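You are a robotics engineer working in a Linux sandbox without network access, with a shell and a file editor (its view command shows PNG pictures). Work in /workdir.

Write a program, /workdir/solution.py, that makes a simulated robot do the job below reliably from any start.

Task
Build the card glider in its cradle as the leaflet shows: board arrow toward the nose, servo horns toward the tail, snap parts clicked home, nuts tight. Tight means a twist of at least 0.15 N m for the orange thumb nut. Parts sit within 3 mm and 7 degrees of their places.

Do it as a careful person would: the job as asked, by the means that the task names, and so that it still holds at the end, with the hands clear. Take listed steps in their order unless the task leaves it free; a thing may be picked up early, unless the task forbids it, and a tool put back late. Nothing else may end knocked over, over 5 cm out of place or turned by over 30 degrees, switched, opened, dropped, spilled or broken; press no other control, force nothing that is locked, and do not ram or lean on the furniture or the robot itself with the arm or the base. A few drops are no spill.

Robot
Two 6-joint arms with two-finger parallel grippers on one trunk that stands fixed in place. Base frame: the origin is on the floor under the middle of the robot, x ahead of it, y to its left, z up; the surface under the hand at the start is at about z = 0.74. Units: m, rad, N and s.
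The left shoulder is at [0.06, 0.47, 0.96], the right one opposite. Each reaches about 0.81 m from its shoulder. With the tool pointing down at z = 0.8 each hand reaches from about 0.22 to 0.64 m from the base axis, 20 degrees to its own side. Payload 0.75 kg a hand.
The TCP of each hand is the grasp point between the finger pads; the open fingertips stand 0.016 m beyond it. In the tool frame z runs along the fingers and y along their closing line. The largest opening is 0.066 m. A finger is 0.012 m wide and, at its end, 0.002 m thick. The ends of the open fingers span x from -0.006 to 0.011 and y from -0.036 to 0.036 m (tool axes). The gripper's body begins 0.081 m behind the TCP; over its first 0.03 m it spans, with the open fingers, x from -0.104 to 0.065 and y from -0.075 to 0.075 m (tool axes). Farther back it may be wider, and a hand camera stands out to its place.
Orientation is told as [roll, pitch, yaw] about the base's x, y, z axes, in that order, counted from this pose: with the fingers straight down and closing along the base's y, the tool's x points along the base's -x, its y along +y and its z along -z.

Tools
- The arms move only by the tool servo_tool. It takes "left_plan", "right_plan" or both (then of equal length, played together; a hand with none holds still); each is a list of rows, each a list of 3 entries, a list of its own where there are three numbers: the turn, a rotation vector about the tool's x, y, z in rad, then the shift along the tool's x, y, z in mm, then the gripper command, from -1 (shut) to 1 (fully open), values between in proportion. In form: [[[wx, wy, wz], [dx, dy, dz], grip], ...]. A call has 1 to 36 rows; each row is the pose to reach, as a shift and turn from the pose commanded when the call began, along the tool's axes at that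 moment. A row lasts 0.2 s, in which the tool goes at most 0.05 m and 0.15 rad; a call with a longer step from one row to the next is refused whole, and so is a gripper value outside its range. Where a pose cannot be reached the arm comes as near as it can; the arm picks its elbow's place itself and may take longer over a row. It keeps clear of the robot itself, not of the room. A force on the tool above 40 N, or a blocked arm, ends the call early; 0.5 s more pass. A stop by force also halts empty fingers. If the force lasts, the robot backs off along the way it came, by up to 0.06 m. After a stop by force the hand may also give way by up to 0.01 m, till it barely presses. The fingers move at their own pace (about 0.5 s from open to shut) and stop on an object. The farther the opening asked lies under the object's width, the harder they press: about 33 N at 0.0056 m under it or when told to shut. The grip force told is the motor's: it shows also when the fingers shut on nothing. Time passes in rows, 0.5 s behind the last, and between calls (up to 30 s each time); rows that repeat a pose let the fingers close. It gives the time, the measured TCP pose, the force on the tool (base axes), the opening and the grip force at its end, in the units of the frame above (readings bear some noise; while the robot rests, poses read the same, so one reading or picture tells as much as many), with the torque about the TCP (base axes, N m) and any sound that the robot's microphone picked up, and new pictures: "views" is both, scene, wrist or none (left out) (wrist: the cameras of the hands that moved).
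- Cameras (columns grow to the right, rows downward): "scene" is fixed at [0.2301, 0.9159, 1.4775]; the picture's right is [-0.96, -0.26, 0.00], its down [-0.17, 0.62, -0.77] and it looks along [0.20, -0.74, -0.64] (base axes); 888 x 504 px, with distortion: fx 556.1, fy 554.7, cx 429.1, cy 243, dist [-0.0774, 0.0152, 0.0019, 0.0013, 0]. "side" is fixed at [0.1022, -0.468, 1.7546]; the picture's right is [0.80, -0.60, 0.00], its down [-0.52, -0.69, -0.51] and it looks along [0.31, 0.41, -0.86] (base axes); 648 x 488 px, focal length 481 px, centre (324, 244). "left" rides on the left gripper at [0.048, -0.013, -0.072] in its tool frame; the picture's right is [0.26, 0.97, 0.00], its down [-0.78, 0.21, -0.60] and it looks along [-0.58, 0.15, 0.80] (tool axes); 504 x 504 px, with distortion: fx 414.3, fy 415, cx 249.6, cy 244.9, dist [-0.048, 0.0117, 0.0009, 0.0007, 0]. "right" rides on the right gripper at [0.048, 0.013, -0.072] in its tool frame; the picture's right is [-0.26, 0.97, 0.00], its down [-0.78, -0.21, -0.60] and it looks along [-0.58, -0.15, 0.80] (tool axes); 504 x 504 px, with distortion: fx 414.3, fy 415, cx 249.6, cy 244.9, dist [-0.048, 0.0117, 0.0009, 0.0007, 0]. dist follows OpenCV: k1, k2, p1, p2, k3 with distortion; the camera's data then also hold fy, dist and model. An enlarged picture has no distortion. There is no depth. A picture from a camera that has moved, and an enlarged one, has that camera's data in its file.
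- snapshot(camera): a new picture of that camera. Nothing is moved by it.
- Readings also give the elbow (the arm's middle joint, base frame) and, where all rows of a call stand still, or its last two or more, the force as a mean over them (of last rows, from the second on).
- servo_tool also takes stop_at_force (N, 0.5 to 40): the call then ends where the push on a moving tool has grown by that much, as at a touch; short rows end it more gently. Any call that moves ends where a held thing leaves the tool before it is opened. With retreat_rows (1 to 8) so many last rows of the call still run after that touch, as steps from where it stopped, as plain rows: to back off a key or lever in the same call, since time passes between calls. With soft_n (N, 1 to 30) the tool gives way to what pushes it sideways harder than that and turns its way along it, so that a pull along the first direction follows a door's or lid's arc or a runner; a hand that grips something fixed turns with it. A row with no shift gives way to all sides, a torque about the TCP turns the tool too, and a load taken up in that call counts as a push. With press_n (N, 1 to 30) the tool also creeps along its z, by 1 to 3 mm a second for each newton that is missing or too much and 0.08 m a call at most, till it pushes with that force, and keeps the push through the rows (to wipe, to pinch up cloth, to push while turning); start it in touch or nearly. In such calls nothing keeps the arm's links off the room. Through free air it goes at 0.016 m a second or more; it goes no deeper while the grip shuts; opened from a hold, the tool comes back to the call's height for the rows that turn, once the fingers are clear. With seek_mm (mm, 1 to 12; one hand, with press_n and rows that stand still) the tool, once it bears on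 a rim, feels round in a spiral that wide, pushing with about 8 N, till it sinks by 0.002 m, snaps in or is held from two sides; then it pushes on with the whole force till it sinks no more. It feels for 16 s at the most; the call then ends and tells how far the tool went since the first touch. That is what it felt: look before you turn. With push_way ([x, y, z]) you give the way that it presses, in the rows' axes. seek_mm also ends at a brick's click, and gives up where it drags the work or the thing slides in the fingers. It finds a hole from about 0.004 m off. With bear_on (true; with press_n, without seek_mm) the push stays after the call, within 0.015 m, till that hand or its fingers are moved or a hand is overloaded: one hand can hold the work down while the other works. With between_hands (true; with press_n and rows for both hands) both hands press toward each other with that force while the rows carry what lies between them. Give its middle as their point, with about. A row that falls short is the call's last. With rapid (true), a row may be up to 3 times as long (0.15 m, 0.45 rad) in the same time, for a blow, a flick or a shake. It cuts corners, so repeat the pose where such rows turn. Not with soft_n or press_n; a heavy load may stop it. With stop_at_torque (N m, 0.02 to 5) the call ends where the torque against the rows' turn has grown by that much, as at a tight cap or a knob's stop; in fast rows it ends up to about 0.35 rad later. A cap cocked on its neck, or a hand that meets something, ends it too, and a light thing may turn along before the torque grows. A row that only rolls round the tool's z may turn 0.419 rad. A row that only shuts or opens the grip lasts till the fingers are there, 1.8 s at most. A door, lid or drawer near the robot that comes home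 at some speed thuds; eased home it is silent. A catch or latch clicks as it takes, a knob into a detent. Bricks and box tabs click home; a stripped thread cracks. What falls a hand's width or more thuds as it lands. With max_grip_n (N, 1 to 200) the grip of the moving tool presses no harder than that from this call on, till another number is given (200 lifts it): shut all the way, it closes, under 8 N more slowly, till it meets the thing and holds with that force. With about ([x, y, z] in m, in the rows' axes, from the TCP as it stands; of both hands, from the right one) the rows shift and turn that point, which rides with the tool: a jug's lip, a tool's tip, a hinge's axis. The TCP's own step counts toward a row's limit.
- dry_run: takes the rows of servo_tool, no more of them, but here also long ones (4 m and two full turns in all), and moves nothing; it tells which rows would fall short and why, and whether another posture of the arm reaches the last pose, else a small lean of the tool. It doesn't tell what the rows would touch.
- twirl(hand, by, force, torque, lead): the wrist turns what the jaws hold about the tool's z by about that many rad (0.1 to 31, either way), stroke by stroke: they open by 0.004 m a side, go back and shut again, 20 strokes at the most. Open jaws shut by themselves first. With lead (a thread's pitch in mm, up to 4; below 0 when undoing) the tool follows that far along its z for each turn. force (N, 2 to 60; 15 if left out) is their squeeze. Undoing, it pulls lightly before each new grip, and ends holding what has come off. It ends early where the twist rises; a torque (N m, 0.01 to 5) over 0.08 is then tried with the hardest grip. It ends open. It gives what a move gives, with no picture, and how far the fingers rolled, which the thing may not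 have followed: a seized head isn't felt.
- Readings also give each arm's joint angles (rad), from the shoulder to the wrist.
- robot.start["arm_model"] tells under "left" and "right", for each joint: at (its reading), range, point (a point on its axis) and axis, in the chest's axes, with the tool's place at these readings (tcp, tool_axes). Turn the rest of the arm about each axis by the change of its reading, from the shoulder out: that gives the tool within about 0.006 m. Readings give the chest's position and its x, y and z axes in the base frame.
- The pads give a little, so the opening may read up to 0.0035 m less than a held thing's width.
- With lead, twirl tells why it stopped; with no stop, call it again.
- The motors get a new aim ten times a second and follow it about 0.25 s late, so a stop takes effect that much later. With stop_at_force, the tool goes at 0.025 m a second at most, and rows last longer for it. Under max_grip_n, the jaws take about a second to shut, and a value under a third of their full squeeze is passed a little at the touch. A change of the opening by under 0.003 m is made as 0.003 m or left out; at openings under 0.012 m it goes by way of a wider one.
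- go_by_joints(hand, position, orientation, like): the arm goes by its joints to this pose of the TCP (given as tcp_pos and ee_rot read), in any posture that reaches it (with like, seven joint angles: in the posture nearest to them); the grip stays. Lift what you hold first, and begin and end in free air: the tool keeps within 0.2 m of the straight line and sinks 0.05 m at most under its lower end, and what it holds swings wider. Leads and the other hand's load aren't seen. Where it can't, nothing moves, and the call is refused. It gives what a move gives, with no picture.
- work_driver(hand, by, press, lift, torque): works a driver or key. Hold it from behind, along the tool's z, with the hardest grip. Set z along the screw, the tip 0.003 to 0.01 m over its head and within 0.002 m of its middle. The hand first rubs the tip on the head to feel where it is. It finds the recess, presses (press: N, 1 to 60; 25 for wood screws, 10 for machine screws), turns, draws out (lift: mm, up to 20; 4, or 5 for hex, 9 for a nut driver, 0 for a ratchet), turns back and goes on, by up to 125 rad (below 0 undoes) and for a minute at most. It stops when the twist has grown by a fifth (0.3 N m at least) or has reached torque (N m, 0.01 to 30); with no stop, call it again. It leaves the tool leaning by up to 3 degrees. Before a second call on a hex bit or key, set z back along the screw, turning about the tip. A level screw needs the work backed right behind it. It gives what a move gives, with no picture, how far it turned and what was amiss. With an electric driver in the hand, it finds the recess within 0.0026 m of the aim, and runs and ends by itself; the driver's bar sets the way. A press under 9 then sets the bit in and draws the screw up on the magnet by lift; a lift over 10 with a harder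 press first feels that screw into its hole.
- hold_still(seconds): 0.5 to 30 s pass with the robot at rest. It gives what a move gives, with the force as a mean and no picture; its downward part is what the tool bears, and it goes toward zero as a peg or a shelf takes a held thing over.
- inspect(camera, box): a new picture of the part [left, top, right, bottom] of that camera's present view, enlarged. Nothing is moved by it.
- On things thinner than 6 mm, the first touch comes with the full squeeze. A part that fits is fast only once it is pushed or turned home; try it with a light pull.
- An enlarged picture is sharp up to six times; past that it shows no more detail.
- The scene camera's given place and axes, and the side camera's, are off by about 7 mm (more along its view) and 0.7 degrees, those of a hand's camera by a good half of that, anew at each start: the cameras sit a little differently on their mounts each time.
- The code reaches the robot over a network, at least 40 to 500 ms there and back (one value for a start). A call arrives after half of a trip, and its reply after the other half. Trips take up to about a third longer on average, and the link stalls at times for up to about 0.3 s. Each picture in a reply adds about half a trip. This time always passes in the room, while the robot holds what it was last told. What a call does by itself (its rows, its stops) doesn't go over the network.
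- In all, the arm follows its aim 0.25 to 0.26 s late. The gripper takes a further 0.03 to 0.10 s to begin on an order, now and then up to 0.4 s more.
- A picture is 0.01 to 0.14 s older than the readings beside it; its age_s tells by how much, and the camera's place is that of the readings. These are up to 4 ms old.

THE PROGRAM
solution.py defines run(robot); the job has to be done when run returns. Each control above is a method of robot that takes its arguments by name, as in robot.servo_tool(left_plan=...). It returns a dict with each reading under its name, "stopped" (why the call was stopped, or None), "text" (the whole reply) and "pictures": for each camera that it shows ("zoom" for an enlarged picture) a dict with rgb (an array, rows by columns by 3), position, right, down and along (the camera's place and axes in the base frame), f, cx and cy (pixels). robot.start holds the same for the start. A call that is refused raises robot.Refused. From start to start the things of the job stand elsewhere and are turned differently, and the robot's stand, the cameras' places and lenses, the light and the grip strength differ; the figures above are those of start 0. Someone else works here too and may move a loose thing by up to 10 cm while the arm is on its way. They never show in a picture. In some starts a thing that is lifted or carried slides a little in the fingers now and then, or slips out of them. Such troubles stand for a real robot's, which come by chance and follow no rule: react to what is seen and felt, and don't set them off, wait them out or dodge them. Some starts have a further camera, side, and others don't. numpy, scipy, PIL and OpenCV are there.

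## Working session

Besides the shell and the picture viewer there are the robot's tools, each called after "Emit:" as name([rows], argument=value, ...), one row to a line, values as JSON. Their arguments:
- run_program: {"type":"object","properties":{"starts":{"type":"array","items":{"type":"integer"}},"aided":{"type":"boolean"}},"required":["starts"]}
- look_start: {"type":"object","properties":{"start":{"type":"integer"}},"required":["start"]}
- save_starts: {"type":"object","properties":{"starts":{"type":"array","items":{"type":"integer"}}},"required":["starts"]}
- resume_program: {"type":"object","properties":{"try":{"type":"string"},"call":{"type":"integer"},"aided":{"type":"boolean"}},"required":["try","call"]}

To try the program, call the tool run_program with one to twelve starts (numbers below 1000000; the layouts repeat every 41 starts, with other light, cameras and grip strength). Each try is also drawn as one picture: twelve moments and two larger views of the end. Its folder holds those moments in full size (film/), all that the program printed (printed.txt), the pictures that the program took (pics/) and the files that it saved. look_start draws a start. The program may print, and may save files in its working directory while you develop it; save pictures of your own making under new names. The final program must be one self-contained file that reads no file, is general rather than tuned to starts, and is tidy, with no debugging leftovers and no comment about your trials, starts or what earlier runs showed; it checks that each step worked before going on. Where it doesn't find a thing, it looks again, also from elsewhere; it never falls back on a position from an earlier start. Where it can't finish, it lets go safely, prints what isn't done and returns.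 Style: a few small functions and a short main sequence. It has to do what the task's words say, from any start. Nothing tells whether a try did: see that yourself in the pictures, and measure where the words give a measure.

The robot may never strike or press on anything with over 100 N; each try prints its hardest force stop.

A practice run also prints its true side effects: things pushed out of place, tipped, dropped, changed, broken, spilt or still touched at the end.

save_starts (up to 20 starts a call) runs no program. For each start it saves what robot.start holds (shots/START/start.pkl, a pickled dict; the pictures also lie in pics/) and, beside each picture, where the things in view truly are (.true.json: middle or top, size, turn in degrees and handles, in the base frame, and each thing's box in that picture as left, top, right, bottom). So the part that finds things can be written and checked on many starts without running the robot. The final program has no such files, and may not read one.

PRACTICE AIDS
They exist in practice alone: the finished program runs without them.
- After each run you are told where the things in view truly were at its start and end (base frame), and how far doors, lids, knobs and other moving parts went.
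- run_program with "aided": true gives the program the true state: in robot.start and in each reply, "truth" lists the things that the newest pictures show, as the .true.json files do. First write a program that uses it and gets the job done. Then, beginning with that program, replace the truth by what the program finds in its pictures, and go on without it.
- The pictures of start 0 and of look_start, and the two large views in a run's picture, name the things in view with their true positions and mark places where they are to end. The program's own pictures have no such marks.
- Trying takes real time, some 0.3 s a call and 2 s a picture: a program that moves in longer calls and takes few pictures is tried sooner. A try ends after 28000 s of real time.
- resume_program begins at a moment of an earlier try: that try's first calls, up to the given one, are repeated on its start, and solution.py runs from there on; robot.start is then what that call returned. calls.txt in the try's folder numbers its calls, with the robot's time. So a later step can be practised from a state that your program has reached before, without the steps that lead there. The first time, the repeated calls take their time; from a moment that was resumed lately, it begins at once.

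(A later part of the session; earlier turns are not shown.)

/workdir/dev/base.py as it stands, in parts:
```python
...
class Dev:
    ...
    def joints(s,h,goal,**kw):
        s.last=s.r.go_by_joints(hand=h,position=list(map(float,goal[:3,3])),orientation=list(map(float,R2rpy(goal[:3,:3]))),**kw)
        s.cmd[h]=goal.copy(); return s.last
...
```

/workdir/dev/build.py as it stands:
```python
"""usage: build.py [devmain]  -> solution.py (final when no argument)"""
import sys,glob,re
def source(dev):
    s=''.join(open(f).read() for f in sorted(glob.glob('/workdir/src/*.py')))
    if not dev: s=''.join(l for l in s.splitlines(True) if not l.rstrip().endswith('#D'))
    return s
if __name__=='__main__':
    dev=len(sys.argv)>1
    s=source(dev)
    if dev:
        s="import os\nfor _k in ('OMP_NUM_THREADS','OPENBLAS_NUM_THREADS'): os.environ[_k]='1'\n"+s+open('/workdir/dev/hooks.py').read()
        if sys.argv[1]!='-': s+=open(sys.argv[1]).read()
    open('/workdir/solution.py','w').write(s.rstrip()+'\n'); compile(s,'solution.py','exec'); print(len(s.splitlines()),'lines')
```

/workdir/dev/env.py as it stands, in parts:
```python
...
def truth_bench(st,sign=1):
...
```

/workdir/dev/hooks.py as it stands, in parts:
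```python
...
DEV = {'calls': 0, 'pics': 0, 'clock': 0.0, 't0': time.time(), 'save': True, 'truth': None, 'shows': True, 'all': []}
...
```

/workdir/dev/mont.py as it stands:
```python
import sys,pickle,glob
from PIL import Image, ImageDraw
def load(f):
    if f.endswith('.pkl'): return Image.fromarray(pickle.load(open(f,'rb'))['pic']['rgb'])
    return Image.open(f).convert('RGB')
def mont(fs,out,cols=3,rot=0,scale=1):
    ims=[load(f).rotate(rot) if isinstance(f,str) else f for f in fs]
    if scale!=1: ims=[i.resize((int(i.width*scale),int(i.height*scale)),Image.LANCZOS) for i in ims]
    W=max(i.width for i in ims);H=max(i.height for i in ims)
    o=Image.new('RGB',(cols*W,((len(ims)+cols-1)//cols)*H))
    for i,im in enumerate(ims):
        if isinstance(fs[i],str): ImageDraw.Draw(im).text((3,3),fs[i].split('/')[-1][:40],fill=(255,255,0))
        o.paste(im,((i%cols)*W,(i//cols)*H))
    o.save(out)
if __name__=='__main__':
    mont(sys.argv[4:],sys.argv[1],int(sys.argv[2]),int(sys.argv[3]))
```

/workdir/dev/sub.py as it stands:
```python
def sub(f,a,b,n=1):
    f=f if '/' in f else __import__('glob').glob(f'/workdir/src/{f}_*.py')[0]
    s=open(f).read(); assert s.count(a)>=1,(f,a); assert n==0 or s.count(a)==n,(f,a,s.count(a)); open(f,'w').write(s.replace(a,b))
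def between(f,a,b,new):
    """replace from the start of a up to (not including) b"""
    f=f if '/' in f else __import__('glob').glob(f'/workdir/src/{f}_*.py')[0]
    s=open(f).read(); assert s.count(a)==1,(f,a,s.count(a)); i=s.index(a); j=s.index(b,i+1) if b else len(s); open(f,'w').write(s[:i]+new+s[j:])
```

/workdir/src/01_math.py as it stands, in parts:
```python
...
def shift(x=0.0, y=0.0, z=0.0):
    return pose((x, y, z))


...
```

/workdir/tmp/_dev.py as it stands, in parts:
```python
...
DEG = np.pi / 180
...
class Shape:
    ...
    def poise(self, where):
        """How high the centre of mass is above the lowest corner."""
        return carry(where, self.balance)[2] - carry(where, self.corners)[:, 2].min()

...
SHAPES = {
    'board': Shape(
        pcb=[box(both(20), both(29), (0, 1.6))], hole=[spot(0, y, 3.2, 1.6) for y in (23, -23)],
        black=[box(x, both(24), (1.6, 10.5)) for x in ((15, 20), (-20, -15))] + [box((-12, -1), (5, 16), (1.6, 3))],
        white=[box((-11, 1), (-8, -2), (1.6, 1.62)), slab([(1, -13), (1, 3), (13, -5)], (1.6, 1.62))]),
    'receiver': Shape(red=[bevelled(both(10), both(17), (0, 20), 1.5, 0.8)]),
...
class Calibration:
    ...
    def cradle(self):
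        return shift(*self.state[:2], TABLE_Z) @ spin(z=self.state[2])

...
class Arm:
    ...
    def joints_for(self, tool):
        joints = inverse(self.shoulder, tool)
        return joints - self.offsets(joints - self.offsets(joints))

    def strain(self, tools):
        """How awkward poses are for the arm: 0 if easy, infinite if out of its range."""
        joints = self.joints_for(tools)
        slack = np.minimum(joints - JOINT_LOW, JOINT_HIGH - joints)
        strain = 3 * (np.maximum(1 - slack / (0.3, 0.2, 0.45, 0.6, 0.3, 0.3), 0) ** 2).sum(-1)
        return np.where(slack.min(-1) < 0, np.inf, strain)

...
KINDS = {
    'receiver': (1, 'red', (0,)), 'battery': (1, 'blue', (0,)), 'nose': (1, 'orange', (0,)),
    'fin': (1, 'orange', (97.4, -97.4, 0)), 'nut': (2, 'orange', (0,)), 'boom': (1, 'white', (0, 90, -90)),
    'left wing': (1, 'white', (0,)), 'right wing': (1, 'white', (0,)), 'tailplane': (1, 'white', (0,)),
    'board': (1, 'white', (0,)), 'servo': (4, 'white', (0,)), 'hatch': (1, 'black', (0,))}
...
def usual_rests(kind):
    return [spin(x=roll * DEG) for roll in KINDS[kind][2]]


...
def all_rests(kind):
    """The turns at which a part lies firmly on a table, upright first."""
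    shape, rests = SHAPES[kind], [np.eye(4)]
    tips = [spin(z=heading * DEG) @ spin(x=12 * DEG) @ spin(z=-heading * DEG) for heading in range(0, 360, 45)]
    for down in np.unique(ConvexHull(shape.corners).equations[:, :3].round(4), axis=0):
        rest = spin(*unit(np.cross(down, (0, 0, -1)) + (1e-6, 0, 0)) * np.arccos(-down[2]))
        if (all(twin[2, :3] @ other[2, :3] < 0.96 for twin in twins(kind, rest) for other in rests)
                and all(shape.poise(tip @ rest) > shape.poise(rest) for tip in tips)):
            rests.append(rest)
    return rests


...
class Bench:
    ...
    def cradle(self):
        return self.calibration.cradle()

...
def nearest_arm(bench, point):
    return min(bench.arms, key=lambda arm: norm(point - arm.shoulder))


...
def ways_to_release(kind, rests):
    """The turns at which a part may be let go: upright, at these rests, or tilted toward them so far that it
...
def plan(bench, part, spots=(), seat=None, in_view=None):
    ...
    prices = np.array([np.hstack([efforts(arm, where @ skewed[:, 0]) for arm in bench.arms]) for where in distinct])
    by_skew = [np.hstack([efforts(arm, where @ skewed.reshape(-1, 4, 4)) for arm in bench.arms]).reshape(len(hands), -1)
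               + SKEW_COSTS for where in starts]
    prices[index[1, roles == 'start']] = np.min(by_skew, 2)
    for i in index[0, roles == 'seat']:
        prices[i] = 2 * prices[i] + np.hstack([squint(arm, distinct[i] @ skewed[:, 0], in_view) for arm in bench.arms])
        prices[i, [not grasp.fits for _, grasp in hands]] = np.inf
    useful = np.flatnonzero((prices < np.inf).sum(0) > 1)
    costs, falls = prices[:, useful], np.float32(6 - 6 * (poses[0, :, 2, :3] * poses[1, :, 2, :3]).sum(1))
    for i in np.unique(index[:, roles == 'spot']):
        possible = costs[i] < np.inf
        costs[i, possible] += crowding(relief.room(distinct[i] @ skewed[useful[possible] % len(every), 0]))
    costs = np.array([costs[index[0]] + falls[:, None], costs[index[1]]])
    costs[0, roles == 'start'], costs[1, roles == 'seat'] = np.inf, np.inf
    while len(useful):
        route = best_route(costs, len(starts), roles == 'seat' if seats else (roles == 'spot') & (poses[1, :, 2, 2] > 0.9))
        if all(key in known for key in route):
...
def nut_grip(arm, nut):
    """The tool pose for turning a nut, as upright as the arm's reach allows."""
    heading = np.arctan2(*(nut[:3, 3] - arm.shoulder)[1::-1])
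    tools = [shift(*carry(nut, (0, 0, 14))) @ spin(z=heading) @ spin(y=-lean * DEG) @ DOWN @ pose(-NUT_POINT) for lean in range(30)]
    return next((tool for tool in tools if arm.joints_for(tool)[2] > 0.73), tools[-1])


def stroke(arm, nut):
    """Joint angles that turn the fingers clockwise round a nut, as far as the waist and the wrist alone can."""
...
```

```bash
cd /workdir && cat src/10_nut.py src/11_main.py dev/hooks.py dev/env.py
```

```text
# ---------------------------------------------------------------- tightening a nut

NUT_POINT, NUT_OPENING = np.array([0, 0, 10.0]), 40.0
SEATED_TWIST, TIGHT_TWIST = 0.16, 0.3


def nut_grip(arm, nut):
    """The tool pose for turning a nut, as upright as the arm's reach allows."""
    heading = np.arctan2(*(nut[:3, 3] - arm.shoulder)[1::-1])
    tools = [shift(*carry(nut, (0, 0, 14))) @ spin(z=heading) @ spin(y=-lean * DEG) @ DOWN @ pose(-NUT_POINT) for lean in range(30)]
    return next((tool for tool in tools if arm.joints_for(tool)[2] > 0.73), tools[-1])


def stroke(arm, nut):
    """Joint angles that turn the fingers clockwise round a nut, as far as the waist and the wrist alone can."""
    start, free = arm.tool, np.eye(6)[[0, 3, 4, 5]]
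    centre = np.r_[nut[:2, 3], carry(start, NUT_POINT)[2]]

    def miss(change, angle):
        tool, closing = arm.tool_at(arm.joints + change @ free), turn((0, 0, angle)) @ unit(start[:3, 1] * (1, 1, 0))
        return np.r_[(carry(tool, NUT_POINT) - centre) * (4, 4, 1), 30 * (tool[:3, 1] - closing)]

    steps = [least_squares(miss, (0, 0, 0, -angle), args=(angle,)) for angle in np.arange(91, -92, -7) * DEG]
    path = [arm.joints + step.x @ free for step in steps if norm(step.fun) < 1.7]
    if len(path) < 5:
        raise Trouble('the hand cannot turn the nut')


def swivel(arm, path):
    """Follows a piece of a stroke with shoulder and elbow still; gives the twist (N m) at its end, from the torque
    reading and from how far the last joint is held back."""
    arm.follow(np.where(np.isin(range(6), (1, 2)), arm.joints, path))
    twist = (STIFFNESS[5] * (arm.aim - arm.joints)[5] / 1000 - arm.torque @ arm.tool[:3, 2]) / 2
    log('   twist', twist, 'roll %.0f' % (arm.joints[5] / DEG), 'miss', apart(arm.tool_at(path[-1]), arm.tool, NUT_POINT)[:3], 1000 * (arm.joints - path[-1])[1:3], 'w', arm.opening, DEV['last'][arm.side + '_force'], DEV['last'][arm.side + '_ft_torque'])  #D
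    return twist


def run_down(arm, path):
    """One stroke with a light grip; tells whether the nut met resistance."""
    return any(swivel(arm, leg) > SEATED_TWIST for leg in np.array_split(path[1:], len(path) // 10 + 1))


def pull_tight(arm, path):
    """The start of a stroke in small steps with a firm grip; tells whether the twist got high enough."""
    twists = [0.0, 0.0]
    for joints in np.vstack([np.linspace(a, b, 4)[1:] for a, b in zip(path[:5], path[1:])]):
        twists.append(swivel(arm, [joints]))
        if twists[-1] > TIGHT_TWIST or min(twists[-3:]) > 0.8 * TIGHT_TWIST:
            return True
    return False


def sight_nut(bench, arm, part):
    """The pose that a nut has when it is tight, and how far above that it is."""
    picture = arm.look()
    seat, others = sight_seat(bench, picture, part.where), bench.around(picture, part)
    fit = Fit(picture, part.shape, seat @ shift(z=4), doubt((1, 1, 4), 0.5), others, (30, 12, 5))
    log('nut', fit.score, gap(seat, fit.where))  #D
    show(picture, [(part.shape, fit.where)], others, 'nut')  #D
    if fit.score < 0.4:
        bench.fitted.remove(part)
        raise Trouble('the nut is not on its stud')
    height = gap(seat, fit.where)[2]
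    return fit.where @ shift(z=-height), height


def tighten(bench, part):
    """Runs a nut down its stud, stroke by stroke, and pulls it tight."""
    nut = bench.cradle @ part.where
    arm = nearest_arm(bench, nut[:3, 3])
    arm.grip = WIDEST
    travel(bench, arm, shift(z=45) @ nut_grip(arm, nut))
    nut, path, seated = sight_nut(bench, arm, part)[0], None, False
    arm.grip = NUT_OPENING
    for _ in range(70):
        if path is None or abs(arm.joints - path[0])[1:3].max() > 0.003:
            close_in(arm, nut_grip(arm, nut))
            arm.relax()
            path = stroke(arm, nut)
            log('stroke', arm.side, len(path), 'lean', np.arccos(-arm.tool[2, 2]) / DEG, apart(nut_grip(arm, nut), arm.tool, NUT_POINT))  #D
        swivel(arm, path[:max(np.searchsorted(path[:, 5], arm.joints[5]), 1)][::-1])
        arm.set_grip(0, max_grip_n=25 if seated else 12)
        if abs(arm.opening - 22.5) > 3:
            raise Trouble('the fingers missed the nut')
        tight, seated = (pull_tight(arm, path), False) if seated else (False, run_down(arm, path))
        arm.relax()
        arm.set_grip(NUT_OPENING)
        if tight:
            arm.grip = WIDEST
            arm.follow(arm.line(shift(z=45) @ nut_grip(arm, nut)), 0.4)
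            if sight_nut(bench, arm, part)[1] < 2.5:
                return
            break
    raise Trouble('the nut does not get tight')


# ---------------------------------------------------------------- the job


def search(bench, sides, enough):
    """Looks over the whole table, from one side after another, until enough() holds."""
    for side in sides:
        pictures = [picture for arm in bench.arms if not enough() for picture in survey(bench, arm, side)]
        for picture in pictures:
            if not enough():
                sight_strays(bench, picture)


def recover(bench):
    """After a mishap: lifts the working hand clear, puts down what it holds and looks around for what is lost."""
    for arm in bench.arms:
        if arm.parked:
            continue
        place = np.r_[arm.tool[:2, 3], TABLE_Z]
        if arm.held:
            arm.follow(arm.line(shift(z=25) @ arm.tool), 0.4)
            put_away(bench, arm)
        elif arm.tool[2, 3] < TABLE_Z + 110:
            arm.grip = max(arm.grip, min(arm.opening + 10, WIDEST))
            arm.follow([way_out(bench.things(), arm, arm.joints, 45)], 0.4)
        arm.grip = WIDEST
        for side in (0, 60, -60):
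            if bench.missing():
                for part in bench.loose:
                    part.score = min(part.score, 0.5 + norm(part.middle - place) / 800)
                picture = view(bench, arm, place, 330, side)
                sight_parts(bench, picture)
                sight_strays(bench, picture)


def persist(bench, tries, action, *arguments):
    """Does an action, and starts it over after each mishap."""
    for left in reversed(range(tries)):
        try:
            if left < tries - 1:
                recover(bench)
            return action(bench, *arguments)
        except (Trouble, bench.robot.Refused) as trouble:
            log('TROUBLE', trouble)  #D
            checkpoint(bench, 'trouble')  #D
            if not left:
                raise Trouble(str(trouble)) from trouble


def make_room(bench, step):
    """Moves the loose parts away that the part of this step would overhang."""
    shade = [(shadow([step]), bench.cradle)]
    for part in list(bench.loose):
        if part.kind != step[0] and clearance(shade, carry(part.where, part.shape.points)).min() < 12:
            inspect(bench, part)
            stations = plan(bench, part, free_spots(bench, part, [present_rest(part)]))
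            log('ROOM', part.kind, *['| %s w%d o%d c%.1f lean %.0f at %s' % (s.arm.side, s.grasp.width, s.opening, s.cost, np.arccos(-s.tool[2, 2]) / DEG, s.where[:2, 3].round()) for s in stations])  #D
            if stations:
                take(bench, part, stations[0])
                set_down(bench, stations[1])


def choose(bench, kind, seat):
    """A loose part of this kind, freshly looked at, and its stations on the way to the seat."""
    def candidates():
        return [part for part in bench.loose if part.kind == kind]

    search(bench, (0, 50, -50), candidates)
    parts, in_view = candidates(), carry(bench.cradle, joined(base_of(bench, seat)).middle)
    if len(parts) > 1:
        parts.sort(key=lambda part: total_cost(plan(bench, part, (), bench.cradle @ seat, in_view)))
    for part in parts:
        inspect(bench, part)
        stations = plan_to_seat(bench, part, bench.cradle @ seat, in_view)
        log('PLAN', kind, *['| %s w%d o%d c%.1f lean %.0f at %s' % (s.arm.side, s.grasp.width, s.opening, s.cost, np.arccos(-s.tool[2, 2]) / DEG, s.where[:2, 3].round()) for s in stations])  #D
        if stations:
            return part, stations
    raise Trouble(f'no {kind} is within reach')


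def fit(bench, kind, place):
    """Brings a part to its seat, if need be by way of the table."""
    for _ in range(8):
        part, stations = choose(bench, kind, shift(*place))
        seat = inv(bench.cradle) @ stations[-1].where
        take(bench, part, stations[0])
        if len(stations) == 2:
            put_in(bench, stations[1], seat)
            return check_seated(bench, stations[1].arm, part, seat)
        set_down(bench, stations[1])
        checkpoint(bench, 'set down')  #D
    raise Trouble(f'the {kind} cannot be brought to its seat')


def do_step(bench, number):
    if len(bench.fitted) == number:
        make_room(bench, STEPS[number])
        fit(bench, *STEPS[number])
    if STEPS[number][0] == 'nut':
        tighten(bench, bench.fitted[-1])
    for arm in bench.arms:
        arm.tried.clear()


def get_ready(bench):
    for arm in bench.arms:
        persist(bench, 2, calibrate, arm)
        persist(bench, 2, survey, arm)
    persist(bench, 2, search, (45, -45), lambda: not bench.missing())
    log('LOOSE', 'missing', bench.missing(), [(p.kind, truth_error(p, DEV['all'])) for p in bench.loose if truth_error(p, DEV['all']) is not None and abs(truth_error(p, DEV['all'])).max() > 12])  #D


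def clear_hands(bench):
    for arm in bench.arms:
        if arm.held:
            put_away(bench, arm)
        park(bench, arm)


def run(robot):
    bench, done = Bench(robot), 0
    try:
        get_ready(bench)
        for number in range(len(STEPS)):
            checkpoint(bench, STEPS[number][0])  #D
            persist(bench, 7, do_step, number)
            done += 1
    except Trouble as trouble:
        print(f'Stopped: {trouble}.')
    try:
        persist(bench, 3, clear_hands)
    except Trouble as trouble:
        print(f'The hands could not be cleared: {trouble}.')
    print('Not done: ' + ', '.join(kind for kind, _ in STEPS[done:]) if done < len(STEPS) else 'The glider is built.')

# ---- dev hooks
import pickle, time, copy, sys, os
from PIL import Image
np.set_printoptions(linewidth=220, suppress=True, precision=2)
DEV = {'calls': 0, 'pics': 0, 'clock': 0.0, 't0': time.time(), 'save': True, 'truth': None, 'shows': True, 'all': []}
def fmt(x):
    if isinstance(x, np.ndarray) and x.shape == (6,): return '[%.2f %.2f %.2f | %.2f %.2f %.2f]' % tuple(np.r_[x[:3], x[3:] / DEG])
    if isinstance(x, (float, np.floating)): return '%.2f' % x
    return str(x)
def log(*a): print('%4d p%03d %5.0fs' % (DEV['calls'], DEV['pics'] - 1, DEV['clock']), *map(fmt, a), flush=True, file=LOG)
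LOG = open('log.txt', 'a') if '/runs/' in os.getcwd() else sys.stdout
def overlay(picture, scene, others, k=2):
    im = cv2.resize(picture.rgb, None, fx=k, fy=k, interpolation=cv2.INTER_CUBIC)
    for i, (sh, w) in enumerate(scene):
        e = Edges(picture, sh, w, scene[:i] + scene[i + 1:] + [o for o in others if not any(o[0] is s[0] and norm(o[1][:3, 3] - s[1][:3, 3]) < 12 for s in scene)], 4)
        for u in e.at: cv2.circle(im, tuple(int(x) for x in np.round(((u + 0.5) * k - 0.5) * 8)), 8, [(255, 0, 0), (255, 255, 0), (0, 255, 255), (255, 0, 255)][i % 4], -1, cv2.LINE_AA, 3)
    return Image.fromarray(im).rotate(180)
def show(picture, scene, others, tag):
    if DEV['shows']:
        os.makedirs('ov', exist_ok=True); overlay(picture, scene, others).save('ov/p%03d_%s.jpg' % (picture.number, tag.replace(' ', '_')), quality=85)
_pinit = Picture.__init__
def _pic(self, data, arm):
    _pinit(self, data, arm); self.rgb = np.asarray(data['rgb'], np.uint8); self.number = DEV['pics']; DEV['pics'] += 1
    if DEV['save']:
        os.makedirs('rec', exist_ok=True)
        d = dict(data); d['rgb'] = cv2.imencode('.png', self.rgb)[1]
        pickle.dump({'data': d, 'side': arm.side, 'state': dump_state(DEV['bench'])}, open('rec/p%03d.pkl' % self.number, 'wb'))
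Picture.__init__ = _pic
class Spy:
    def __init__(s, robot): s.r = robot; s.start = robot.start; s.Refused = robot.Refused
    def __getattr__(s, name):
        def call(**kw):
            r = getattr(s.r, name)(**kw); DEV['calls'] += 1; DEV['clock'] = r.get('clock', DEV['clock']); DEV['last'] = r
            if r.get('truth'): DEV['truth'] = r['truth']; DEV['all'] = [t for t in DEV['all'] if not any(t['name'] == o['name'] and norm(np.subtract(t['centre'], o['centre'])) < 0.01 for o in r['truth'])] + r['truth']
            extra = [l for l in r['text'].split('\n') if l and not l.startswith(('clock', 'left_', 'right_', 'chest', 'pictures', 'truth', 'stops so far', 'taken')) and 'joints allow a turn' not in l]
            if extra or r.get('stopped'): log('   >>', name, r.get('stopped'), ' / '.join(l for l in extra if l != r.get('stopped'))[:400])
            return r
        return call
def dump_part(p): return None if p is None else {k: v for k, v in p.__dict__.items() if k != 'shape'}
def load_part(d):
    if d is None: return None
    p = Part.__new__(Part); p.__dict__.update(d); p.shape = SHAPES[p.kind]; return p
def dump_state(b):
    return copy.deepcopy({'cal': b.calibration.__dict__, 'loose': [dump_part(p) for p in b.loose], 'fitted': [dump_part(p) for p in b.fitted],
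            'rest': {k: v for k, v in b.__dict__.items() if k not in ('robot', 'calibration', 'arms', 'loose', 'fitted')},
            'arms': [{k: (dump_part(v) if k == 'held' else v) for k, v in a.__dict__.items() if k not in ('robot', 'calibration', 'grasp')} | {'grasp': a.grasp and a.grasp.__dict__} for a in b.arms],
            'dev': {k: DEV[k] for k in ('calls', 'pics', 'truth')}})
def load_state(d, robot=None):
    d = copy.deepcopy(d); b = Bench.__new__(Bench); b.robot = robot; b.calibration = Calibration(); b.calibration.__dict__.update(d['cal']); b.__dict__.update(d['rest'])
    b.loose, b.fitted = [load_part(p) for p in d['loose']], [load_part(p) for p in d['fitted']]; b.arms = []
    for s in d['arms']:
        a = Arm.__new__(Arm); a.tried = []; a.halted = False; a.__dict__.update(s); a.held = load_part(a.held); a.robot = robot; g = s.get('grasp'); a.grasp = g and Grasp.__new__(Grasp); g and a.grasp.__dict__.update(g); a.calibration = b.calibration; b.arms.append(a)
    DEV.update(d['dev']); DEV['bench'] = b
    return b
def checkpoint(b, tag=''):
    os.makedirs('ck', exist_ok=True); pickle.dump(dump_state(b), open('ck/c%d.pkl' % DEV['calls'], 'wb')); log('CHECKPOINT', tag, 'real %.0f cpu %.0f' % (time.time() - DEV['t0'], time.process_time()))
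_binit = Bench.__init__
def _bench(self, robot):
    _binit(self, Spy(robot)); DEV['bench'] = self; DEV['truth'] = robot.start.get('truth')
Bench.__init__ = _bench
def load_pic(f):
    d = pickle.load(open(f, 'rb')); b = load_state(d['state']); d['data']['rgb'] = cv2.imdecode(d['data']['rgb'], 1); DEV['save'] = False
    return b, Picture(d['data'], b.arms[d['side'] == 'right'])
NAMES = {'glider control board': 'board', 'glider receiver': 'receiver', 'glider battery': 'battery', 'glider tail boom': 'boom', 'glider servo': 'servo', 'card tailplane': 'tailplane', 'card tail fin': 'fin', 'left card wing': 'left wing', 'right card wing': 'right wing', 'orange thumb nut': 'nut', 'clear glider hatch': 'hatch', 'glider nose': 'nose'}
def truth_error(p, truth):
    ts = [t for t in truth if NAMES.get(t['name']) == p.kind]
    if not ts: return None
    t = min(ts, key=lambda t: norm(1000 * np.array(t['centre']) - p.middle)); m = 360 / SYMMETRY.get(p.kind, 1)
    return np.r_[p.middle - 1000 * np.array(t['centre']), (np.arctan2(p.where[1, 0], p.where[0, 0]) / DEG - t['yaw'] + m / 2) % m - m / 2, np.arccos(np.clip(p.where[2, 2], -1, 1)) / DEG - t['tilt']]

_play = Arm.play
TRACE = open('trace.pkl', 'ab') if '/runs/' in os.getcwd() else None
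def _traced(self, aims, views='none', **options):
    before, was = self.joints, self.aim; r = _play(self, aims, views, **options)
    if TRACE: pickle.dump({'call': DEV['calls'], 'side': self.side, 'was': was, 'aims': np.array(aims), 'before': before, 'joints': self.joints, 'q': r[self.side + '_joint angles'], 'F': r[self.side + '_force'], 'T': r[self.side + '_ft_torque'], 'clock': r['clock'], 'opt': options, 'w': self.opening, 'tag': DEV.get('tag')}, TRACE); TRACE.flush()
    return r
Arm.play = _traced
def load_trace(run):
    out = []; f = open(f'/workdir/runs/{run}/trace.pkl', 'rb')
    while True:
        try: out.append(pickle.load(f))
        except EOFError: return out
def resume(robot, run, call):
    return load_state(pickle.load(open(f'/workdir/runs/{run}/ck/c{call}.pkl', 'rb')), Spy(robot))

_run = run
def run(robot):
    import traceback
    try: _run(robot)
    except Exception: log(traceback.format_exc()); print('CRASH')
    checkpoint(DEV['bench'], 'end')
import sys,glob,os,json
for _k in ('OMP_NUM_THREADS','OPENBLAS_NUM_THREADS'): os.environ[_k]='1'
sys.path.insert(0,'/workdir/dev')
from build import source
from mont import mont
open('/workdir/tmp/_dev.py','w').write(source(True)+open('/workdir/dev/hooks.py').read())
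exec(compile(open('/workdir/tmp/_dev.py').read(),'/workdir/tmp/_dev.py','exec'))
def truth_of(start): 
    out=[]
    for f in sorted(glob.glob(f'/workdir/shots/{start%41}/pics/*.true.json')):
        for t in json.load(open(f))['things']:
            if not any(t['name']==o['name'] and t['centre']==o['centre'] for o in out): out.append(t)
    return out
class Refused(Exception): pass
class Fake:
    """kinematic stand-in"""
    Refused=Refused
    def __init__(s,start=0):
        s.start=pickle.load(open(f'/workdir/shots/{start}/start.pkl','rb')); s.r=dict(s.start); s.r['text']=''; s.t=0
    def go_by_joints(s,**kw): return s.r
    def servo_tool(s,views='none',**kw):
        for h in ('left','right'):
            if h+'_plan' in kw:
                rows=kw[h+'_plan']; w,d,g=rows[-1]; s.t+=0.5+0.2*len(rows)
                prev=np.eye(4)
                for w_,d_,_ in rows:
                    P=nudge(np.r_[d_,w_]); e=gap(prev,P); assert norm(e[:3])<=50 and norm(e[3:])<=0.15,e; prev=P
                P=pose(1000*np.array(s.r[h+'_tcp_pos']),Rotation.from_euler('xyz',s.r[h+'_ee_rot']).as_matrix())@DOWN@nudge(np.r_[d,w])@inv(DOWN)
                s.r=dict(s.r); s.r[h+'_tcp_pos']=P[:3,3]/1000; s.r[h+'_ee_rot']=Rotation.from_matrix(P[:3,:3]).as_euler('xyz'); s.r[h+'_gripper_width']=(g+1)*0.033; s.r['clock']=s.t
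        return s.r
def truth_bench(st,sign=1):
    b=Bench(Fake(st)); c=pickle.load(open('/workdir/tmp/cradles.pkl','rb'))[st]; l=pickle.load(open('/workdir/tmp/leaflets.pkl','rb'))[st]
    if st==23: l=(c[0]+230,c[1]+20,0)
    b.calibration.state[:3]=c; b.cradle_found=True; b.leaflet=shift(l[0],l[1],740)@spin(z=l[2])
    for t in truth_of(st):
        k=NAMES.get(t['name'])
        if k and not any(p.kind==k and norm(p.middle[:2]-1000*np.array(t['centre'][:2]))<5 for p in b.loose):
            roll=t['tilt']*sign if t['tilt']>45 else 0
            w=lying(SHAPES[k],(0,0),t['yaw']*DEG,spin(x=roll*DEG)); b.loose.append(Part(k,shift(*(1000*np.array(t['centre'])-carry(w,SHAPES[k].middle))[:2])@w))
    return b
```

```bash
cd /workdir && cat tmp/t17.py && cat > tmp/t25.py <<'E'
from env import *
for k in KINDS:
    print(k, [(tuple(r[2,:3].round(2)), round(SHAPES[k].poise(r),1)) for r in all_rests(k)])
    print('    release', [tuple(r[2,:3].round(2)) for r in ways_to_release(k, all_rests(k))])
E
timeout 120 dev/py tmp/t25.py
```

```text
from env import *
DEV['shows']=False
def desc(s): return '| %s w%d c%.1f k%.0f l%.0f t%.0f'%(s.arm.side[0],s.grasp.width,s.cost,norm(gap(s.where@s.grasp.tool,s.tool)[3:])/DEG,np.arccos(-s.tool[2,2])/DEG,np.arccos(np.clip(s.where[2,2],-1,1))/DEG)
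for st in map(int,sys.argv[1].split(',')):
    b=truth_bench(st,1 if st%2 else -1); print('start',st,'missing',b.missing(),flush=True)
    for k,at in STEPS:
        shade=[(shadow([(k,at)]),b.cradle)]
        for p in list(b.loose):
            if p.kind!=k and clearance(shade,carry(p.where,p.shape.points)).min()<12:
                t=time.time(); m=plan(b,p,free_spots(b,p,[present_rest(p)])); print(' ',st,'ROOM for',k,p.kind,'%.1fs'%(time.time()-t),*map(desc,m),flush=True)
                if m: p.where=fallen(p.shape,m[1].where)
        seat=shift(*at); iv=carry(b.cradle,joined(base_of(b,seat)).middle); t=time.time()
        ps=[p for p in b.loose if p.kind==k]
        if len(ps)>1: ps.sort(key=lambda p: total_cost(plan(b,p,(),b.cradle@seat,iv)))
        m=[]
        for p in ps:
            m=plan_to_seat(b,p,b.cradle@seat,iv)
            if m: break
        if ps:
            if not m or len(m)>2 or max(s.cost for s in m)>4 or time.time()-t>5: print(' ',st,k,'NONE' if not m else '','%.1fs'%(time.time()-t),p.middle[:2].round(),*map(desc,m),flush=True)
            b.loose.remove(p)
        b.fitted.append(Part(k,seat))
receiver [((np.float64(0.0), np.float64(0.0), np.float64(1.0)), np.float64(10.1)), ((np.float64(1.0), np.float64(0.0), np.float64(0.0)), np.float64(10.0)), ((np.float64(0.0), np.float64(1.0), np.float64(0.0)), np.float64(17.0)), ((np.float64(0.0), np.float64(0.0), np.float64(-1.0)), np.float64(9.9))]
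    release [(np.float64(0.0), np.float64(0.0), np.float64(1.0)), (np.float64(1.0), np.float64(0.0), np.float64(0.0)), (np.float64(0.13), np.float64(0.0), np.float64(0.99)), (np.float64(0.5), np.float64(0.0), np.float64(0.87)), (np.float64(0.0), np.float64(1.0), np.float64(0.0)), (np.float64(0.0), np.float64(0.13), np.float64(0.99)), (np.float64(0.0), np.float64(0.68), np.float64(0.73)), (np.float64(0.0), np.float64(0.0), np.float64(-1.0)), (np.float64(0.0), np.float64(0.0), np.float64(1.0)), (np.float64(0.0), np.float64(-0.0), np.float64(1.0))]
battery [((np.float64(0.0), np.float64(0.0), np.float64(1.0)), np.float64(11.0)), ((np.float64(1.0), np.float64(0.0), np.float64(0.0)), np.float64(15.0)), ((np.float64(0.0), np.float64(1.0), np.float64(0.0)), np.float64(30.0)), ((np.float64(0.0), np.float64(0.0), np.float64(-1.0)), np.float64(11.0))]
    release [(np.float64(0.0), np.float64(0.0), np.float64(1.0)), (np.float64(1.0), np.float64(0.0), np.float64(0.0)), (np.float64(0.13), np.float64(0.0), np.float64(0.99)), (np.float64(0.68), np.float64(0.0), np.float64(0.73)), (np.float64(0.0), np.float64(1.0), np.float64(0.0)), (np.float64(0.0), np.float64(0.13), np.float64(0.99)), (np.float64(0.0), np.float64(0.68), np.float64(0.73)), (np.float64(0.0), np.float64(0.0), np.float64(-1.0)), (np.float64(0.0), np.float64(0.0), np.float64(1.0)), (np.float64(0.0), np.float64(-0.0), np.float64(1.0))]
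nose [((np.float64(0.0), np.float64(0.0), np.float64(1.0)), np.float64(11.2)), ((np.float64(1.0), np.float64(0.0), np.float64(0.0)), np.float64(23.2)), ((np.float64(0.0), np.float64(0.0), np.float64(-1.0)), np.float64(12.8)), ((np.float64(-0.41), np.float64(0.91), np.float64(0.0)), np.float64(26.3)), ((np.float64(-0.41), np.float64(-0.91), np.float64(-0.0)), np.float64(26.3))]
    release [(np.float64(0.0), np.float64(0.0), np.float64(1.0)), (np.float64(1.0), np.float64(0.0), np.float64(0.0)), (np.float64(0.13), np.float64(0.0), np.float64(0.99)), (np.float64(0.68), np.float64(0.0), np.float64(0.73)), (np.float64(0.0), np.float64(0.0), np.float64(-1.0)), (np.float64(0.0), np.float64(0.0), np.float64(1.0)), (np.float64(0.0), np.float64(-0.0), np.float64(1.0)), (np.float64(-0.41), np.float64(0.91), np.float64(0.0)), (np.float64(-0.05), np.float64(0.12), np.float64(0.99)), (np.float64(-0.28), np.float64(0.62), np.float64(0.73)), (np.float64(-0.41), np.float64(-0.91), np.float64(-0.0)), (np.float64(-0.05), np.float64(-0.12), np.float64(0.99)), (np.float64(-0.28), np.float64(-0.62), np.float64(0.73))]
fin [((np.float64(0.0), np.float64(0.0), np.float64(1.0)), np.float64(17.8)), ((np.float64(1.0), np.float64(0.0), np.float64(0.06)), np.float64(20.6)), ((np.float64(0.88), np.float64(0.47), np.float64(0.0)), np.float64(21.6)), ((np.float64(0.88), np.float64(-0.47), np.float64(0.0)), np.float64(21.6)), ((np.float64(0.0), np.float64(1.0), np.float64(0.0)), np.float64(9.0)), ((np.float64(-0.0), np.float64(-0.99), np.float64(-0.13)), np.float64(8.4)), ((np.float64(-0.9), np.float64(0.0), np.float64(-0.43)), np.float64(20.3))]
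    release [(np.float64(0.0), np.float64(0.0), np.float64(1.0)), (np.float64(1.0), np.float64(0.0), np.float64(0.06)), (np.float64(0.13), np.float64(0.0), np.float64(0.99)), (np.float64(0.62), np.float64(0.0), np.float64(0.79)), (np.float64(0.88), np.float64(0.47), np.float64(0.0)), (np.float64(0.12), np.float64(0.06), np.float64(0.99)), (np.float64(0.57), np.float64(0.3), np.float64(0.77)), (np.float64(0.88), np.float64(-0.47), np.float64(0.0)), (np.float64(0.12), np.float64(-0.06), np.float64(0.99)), (np.float64(0.57), np.float64(-0.3), np.float64(0.77)), (np.float64(0.0), np.float64(1.0), np.float64(0.0)), (np.float64(0.0), np.float64(0.13), np.float64(0.99)), (np.float64(0.0), np.float64(0.29), np.float64(0.96)), (np.float64(-0.0), np.float64(-0.99), np.float64(-0.13)), (np.float64(0.0), np.float64(-0.13), np.float64(0.99)), (np.float64(0.0), np.float64(-0.29), np.float64(0.96)), (np.float64(-0.9), np.float64(0.0), np.float64(-0.43)), (np.float64(-0.13), np.float64(0.0), np.float64(0.99)), (np.float64(-0.68), np.float64(0.0), np.float64(0.73))]
nut [((np.float64(0.0), np.float64(0.0), np.float64(1.0)), np.float64(10.7)), ((np.float64(0.99), np.float64(0.16), np.float64(0.0)), np.float64(11.9)), ((np.float64(0.76), np.float64(0.12), np.float64(0.64)), np.float64(12.2)), ((np.float64(-0.0), np.float64(-0.0), np.float64(-1.0)), np.float64(7.3))]
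    release [(np.float64(0.0), np.float64(0.0), np.float64(1.0)), (np.float64(0.99), np.float64(0.16), np.float64(0.0)), (np.float64(0.13), np.float64(0.02), np.float64(0.99)), (np.float64(0.39), np.float64(0.06), np.float64(0.92)), (np.float64(0.76), np.float64(0.12), np.float64(0.64)), (np.float64(0.13), np.float64(0.02), np.float64(0.99)), (np.float64(0.39), np.float64(0.06), np.float64(0.92)), (np.float64(-0.0), np.float64(-0.0), np.float64(-1.0)), (np.float64(-0.0), np.float64(-0.0), np.float64(1.0)), (np.float64(0.0), np.float64(0.0), np.float64(1.0))]
boom [((np.float64(0.0), np.float64(0.0), np.float64(1.0)), np.float64(10.6)), ((np.float64(1.0), np.float64(0.0), np.float64(0.0)), np.float64(79.5)), ((np.float64(0.0), np.float64(1.0), np.float64(0.0)), np.float64(14.0)), ((np.float64(0.0), np.float64(-1.0), np.float64(0.0)), np.float64(14.0)), ((np.float64(-0.15), np.float64(0.15), np.float64(-0.98)), np.float64(26.7)), ((np.float64(-0.15), np.float64(-0.15), np.float64(-0.98)), np.float64(26.7)), ((np.float64(-1.0), np.float64(0.0), np.float64(0.0)), np.float64(89.5))]
    release [(np.float64(0.0), np.float64(0.0), np.float64(1.0)), (np.float64(1.0), np.float64(0.0), np.float64(0.0)), (np.float64(0.13), np.float64(0.0), np.float64(0.99)), (np.float64(0.68), np.float64(0.0), np.float64(0.73)), (np.float64(0.0), np.float64(1.0), np.float64(0.0)), (np.float64(0.0), np.float64(0.13), np.float64(0.99)), (np.float64(0.0), np.float64(0.68), np.float64(0.73)), (np.float64(0.0), np.float64(-1.0), np.float64(0.0)), (np.float64(0.0), np.float64(-0.13), np.float64(0.99)), (np.float64(0.0), np.float64(-0.68), np.float64(0.73)), (np.float64(-0.15), np.float64(0.15), np.float64(-0.98)), (np.float64(-0.09), np.float64(0.09), np.float64(0.99)), (np.float64(-0.48), np.float64(0.48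), np.float64(0.73)), (np.float64(-0.15), np.float64(-0.15), np.float64(-0.98)), (np.float64(-0.09), np.float64(-0.09), np.float64(0.99)), (np.float64(-0.48), np.float64(-0.48), np.float64(0.73)), (np.float64(-1.0), np.float64(0.0), np.float64(0.0)), (np.float64(-0.13), np.float64(0.0), np.float64(0.99)), (np.float64(-0.68), np.float64(0.0), np.float64(0.73))]
left wing [((np.float64(0.0), np.float64(0.0), np.float64(1.0)), np.float64(3.0)), ((np.float64(-0.0), np.float64(-0.0), np.float64(-1.0)), np.float64(7.0)), ((np.float64(-0.93), np.float64(-0.36), np.float64(0.0)), np.float64(38.4))]
    release [(np.float64(0.0), np.float64(0.0), np.float64(1.0)), (np.float64(-0.0), np.float64(-0.0), np.float64(-1.0)), (np.float64(-0.0), np.float64(-0.0), np.float64(1.0)), (np.float64(0.0), np.float64(0.0), np.float64(1.0)), (np.float64(-0.93), np.float64(-0.36), np.float64(0.0)), (np.float64(-0.12), np.float64(-0.05), np.float64(0.99)), (np.float64(-0.64), np.float64(-0.24), np.float64(0.73))]
right wing [((np.float64(0.0), np.float64(0.0), np.float64(1.0)), np.float64(3.0)), ((np.float64(-0.0), np.float64(-0.0), np.float64(-1.0)), np.float64(7.0)), ((np.float64(-0.93), np.float64(0.36), np.float64(0.0)), np.float64(38.4))]
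    release [(np.float64(0.0), np.float64(0.0), np.float64(1.0)), (np.float64(-0.0), np.float64(-0.0), np.float64(-1.0)), (np.float64(-0.0), np.float64(-0.0), np.float64(1.0)), (np.float64(0.0), np.float64(0.0), np.float64(1.0)), (np.float64(-0.93), np.float64(0.36), np.float64(0.0)), (np.float64(-0.12), np.float64(0.05), np.float64(0.99)), (np.float64(-0.64), np.float64(0.24), np.float64(0.73))]
tailplane [((np.float64(0.0), np.float64(0.0), np.float64(1.0)), np.float64(2.8)), ((np.float64(-0.0), np.float64(-0.0), np.float64(-1.0)), np.float64(7.2))]
    release [(np.float64(0.0), np.float64(0.0), np.float64(1.0)), (np.float64(-0.0), np.float64(-0.0), np.float64(-1.0)), (np.float64(-0.0), np.float64(-0.0), np.float64(1.0)), (np.float64(0.0), np.float64(0.0), np.float64(1.0))]
board [((np.float64(0.0), np.float64(0.0), np.float64(1.0)), np.float64(3.6)), ((np.float64(1.0), np.float64(0.0), np.float64(0.0)), np.float64(19.9)), ((np.float64(0.0), np.float64(0.0), np.float64(-1.0)), np.float64(6.9)), ((np.float64(-1.0), np.float64(0.0), np.float64(0.0)), np.float64(20.1))]
    release [(np.float64(0.0), np.float64(0.0), np.float64(1.0)), (np.float64(1.0), np.float64(0.0), np.float64(0.0)), (np.float64(0.13), np.float64(0.0), np.float64(0.99)), (np.float64(0.68), np.float64(0.0), np.float64(0.73)), (np.float64(0.0), np.float64(0.0), np.float64(-1.0)), (np.float64(0.0), np.float64(0.0), np.float64(1.0)), (np.float64(0.0), np.float64(-0.0), np.float64(1.0)), (np.float64(-1.0), np.float64(0.0), np.float64(0.0)), (np.float64(-0.13), np.float64(0.0), np.float64(0.99)), (np.float64(-0.68), np.float64(0.0), np.float64(0.73))]
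servo [((np.float64(0.0), np.float64(0.0), np.float64(1.0)), np.float64(14.3)), ((np.float64(0.96), np.float64(0.0), np.float64(0.27)), np.float64(16.6)), ((np.float64(0.0), np.float64(1.0), np.float64(0.0)), np.float64(6.5)), ((np.float64(0.0), np.float64(-1.0), np.float64(0.0)), np.float64(6.5)), ((np.float64(-0.38), np.float64(0.1), np.float64(-0.92)), np.float64(17.8)), ((np.float64(-0.96), np.float64(0.0), np.float64(0.27)), np.float64(17.5))]
    release [(np.float64(0.0), np.float64(0.0), np.float64(1.0)), (np.float64(0.96), np.float64(0.0), np.float64(0.27)), (np.float64(0.13), np.float64(0.0), np.float64(0.99)), (np.float64(0.52), np.float64(0.0), np.float64(0.86)), (np.float64(0.0), np.float64(1.0), np.float64(0.0)), (np.float64(0.0), np.float64(0.13), np.float64(0.99)), (np.float64(0.0), np.float64(0.19), np.float64(0.98)), (np.float64(0.0), np.float64(-1.0), np.float64(0.0)), (np.float64(0.0), np.float64(-0.13), np.float64(0.99)), (np.float64(0.0), np.float64(-0.19), np.float64(0.98)), (np.float64(-0.38), np.float64(0.1), np.float64(-0.92)), (np.float64(-0.13), np.float64(0.03), np.float64(0.99)), (np.float64(-0.62), np.float64(0.17), np.float64(0.77)), (np.float64(-0.96), np.float64(0.0), np.float64(0.27)), (np.float64(-0.13), np.float64(0.0), np.float64(0.99)), (np.float64(-0.54), np.float64(0.0), np.float64(0.84))]
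hatch [((np.float64(0.0), np.float64(0.0), np.float64(1.0)), np.float64(9.0)), ((np.float64(0.0), np.float64(0.0), np.float64(-1.0)), np.float64(14.0))]
    release [(np.float64(0.0), np.float64(0.0), np.float64(1.0)), (np.float64(0.0), np.float64(0.0), np.float64(-1.0)), (np.float64(0.0), np.float64(0.0), np.float64(1.0)), (np.float64(0.0), np.float64(-0.0), np.float64(1.0))]
```

```bash
cd /workdir && dev/py - <<'E'
from sub import *
sub('06','''    """The turns at which a part lies firmly on a table, upright first."""
    shape, rests = SHAPES[kind], [np.eye(4)]''','''    """The turns at which a part lies firmly on a table."""
    shape, rests = SHAPES[kind], usual_rests(kind)''')
sub('08',"costs, falls = prices[:, useful], np.float32(6 - 6 * (poses[0, :, 2, :3] * poses[1, :, 2, :3]).sum(1))",
"costs, falls = prices[:, useful], np.float32(5 * norm(poses[0, :, 2, :3] - poses[1, :, 2, :3], axis=1))")
E
cat > tmp/t26.py <<'E'
from env import *
DEV['shows']=False
b=truth_bench(0)
for cx in (410,460):
  for cy in (-40,10,60):
    b.calibration.state[:3]=(cx,cy,-np.pi/2)
    for side in (1,-1):
        nut=b.cradle@shift(33,58*side,53); arm=nearest_arm(b,nut[:3,3]); g=nut_grip(arm,nut)
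        arm.joints=arm.joints_for(g); t=time.time()
        try: p=stroke(arm,nut)
        except Trouble as e: print(cx,cy,side,e); continue
        print(cx,cy,side,arm.side,'lean %.0f'%(np.arccos(-g[2,2])/DEG),'strain %.1f'%arm.strain(g),'%.1f'%arm.strain(shift(z=45)@g),len(p),'roll',(p[[0,-1],5]/DEG).round(),'maxstep %.1f'%(np.diff(p[:,5]).max()/DEG),'now %.0f'%(arm.joints[5]/DEG),'ptp',(np.ptp(p,axis=0)/DEG).round(1),'%.1fs'%(time.time()-t))
E
timeout 200 dev/py tmp/t26.py; timeout 300 dev/py tmp/t17.py 0,2,5
```

```text
410 -40 1 right lean 0 strain 0.8 1.3 27 roll [-91.  91.] maxstep 7.0 now 0 ptp [  0.   0.   0.   0.   0. 182.] 0.1s
410 -40 -1 right lean 0 strain 0.0 0.0 27 roll [-91.  91.] maxstep 7.0 now 0 ptp [  0.   0.   0.   0.   0. 182.] 0.1s
410 10 1 right lean 7 strain 1.7 2.6 15 roll [-52.  52.] maxstep 7.5 now 0 ptp [  3.8   0.    0.   11.5   0.1 104.3] 1.2s
410 10 -1 right lean 0 strain 0.0 0.0 27 roll [-91.  91.] maxstep 7.0 now 0 ptp [  0.   0.   0.   0.   0. 182.] 0.1s
410 60 1 left lean 6 strain 1.8 2.7 17 roll [-59.  59.] maxstep 7.5 now 0 ptp [  3.7   0.    0.   11.2   0.1 118.1] 0.8s
410 60 -1 left lean 0 strain 0.0 0.0 27 roll [-91.  91.] maxstep 7.0 now 0 ptp [  0.   0.   0.   0.   0. 182.] 0.1s
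460 -40 1 right lean 7 strain 1.8 2.8 15 roll [-52.  52.] maxstep 7.5 now 0 ptp [  3.8   0.    0.   11.5   0.1 104.3] 1.2s
460 -40 -1 right lean 0 strain 0.0 0.0 27 roll [-91.  91.] maxstep 7.0 now 0 ptp [  0.   0.   0.   0.   0. 182.] 0.1s
460 10 1 right lean 16 strain 2.0 2.8 7 roll [-24.  24.] maxstep 8.4 now 0 ptp [ 3.5  0.   0.  11.9  0.1 49. ] 1.7s
460 10 -1 right lean 0 strain 0.4 0.8 27 roll [-91.  91.] maxstep 7.0 now 0 ptp [  0.   0.   0.   0.   0. 182.] 0.1s
460 60 1 left lean 16 strain 1.6 2.4 7 roll [-25.  25.] maxstep 8.5 now 0 ptp [ 3.5  0.   0.  12.   0.1 49.2] 1.4s
460 60 -1 left lean 0 strain 0.3 0.6 27 roll [-91.  91.] maxstep 7.0 now 0 ptp [  0.   0.   0.   0.   0. 182.] 0.1s
start 0 missing []
  0 boom  3.9s [410. 332.] | l w22 c0.0 k0 l0 t90 | l w22 c7.0 k0 l47 t43 | l w28 c0.0 k0 l0 t0 | l w28 c0.3 k0 l0 t0
  0 servo  10.9s [558.  81.] | l w13 c11.2 k27 l26 t0 | l w13 c1.2 k0 l23 t0
  0 servo  4.4s [568.   9.] | r w13 c6.3 k18 l39 t0 | r w13 c1.1 k0 l38 t0 | l w13 c0.0 k0 l0 t0 | l w13 c0.0 k0 l0 t0
  0 fin  6.9s [489. 471.] | l w44 c1.9 k0 l37 t97 | l w44 c3.0 k0 l43 t17 | l w18 c0.0 k0 l0 t0 | l w18 c0.0 k0 l0 t0
  0 left wing  1.7s [ 601. -358.] | r w60 c0.6 k0 l15 t0 | r w60 c0.3 k0 l15 t0 | l w60 c1.4 k0 l23 t0 | l w60 c2.1 k0 l23 t0
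start 2 missing []
  2 board  1.3s [585.  73.] | l w40 c0.8 k0 l30 t0 | l w40 c0.7 k0 l30 t0 | l w40 c0.7 k0 l30 t0 | l w40 c1.9 k0 l30 t0
  2 fin  14.5s [334. 132.] | l w14 c2.5 k13 l11 t88 | l w14 c0.1 k0 l7 t97 | l w44 c1.6 k0 l45 t97 | l w44 c2.3 k0 l45 t8 | l w18 c0.0 k0 l0 t0 | l w18 c0.0 k0 l0 t0
  2 nut  6.4s [ 272. -105.] | r w24 c0.1 k0 l0 t0 | r w24 c0.1 k0 l0 t0
start 5 missing []
  5 board  2.6s [622. -55.] | r w40 c8.3 k24 l38 t0 | r w40 c1.1 k0 l37 t0 | r w40 c0.4 k0 l23 t0 | r w40 c0.9 k0 l23 t0
  5 ROOM for boom servo 1.7s | l w13 c0.0 k0 l0 t0 | l w13 c0.0 k0 l0 t0
  5 ROOM for tailplane fin 6.1s | l w44 c0.0 k0 l7 t97 | l w44 c0.0 k0 l7 t97 | l w44 c1.6 k0 l45 t97 | l w44 c2.3 k0 l45 t8
  5 fin  6.8s [470. 522.] | l w44 c1.6 k0 l45 t97 | l w44 c2.3 k0 l45 t8 | l w18 c0.0 k0 l0 t0 | l w18 c0.0 k0 l0 t0
  5 left wing  4.3s [ 549. -192.] | r w28 c0.2 k0 l8 t0 | r w28 c0.0 k0 l8 t0 | r w60 c0.8 k0 l23 t0 | r w60 c1.7 k0 l23 t0
```

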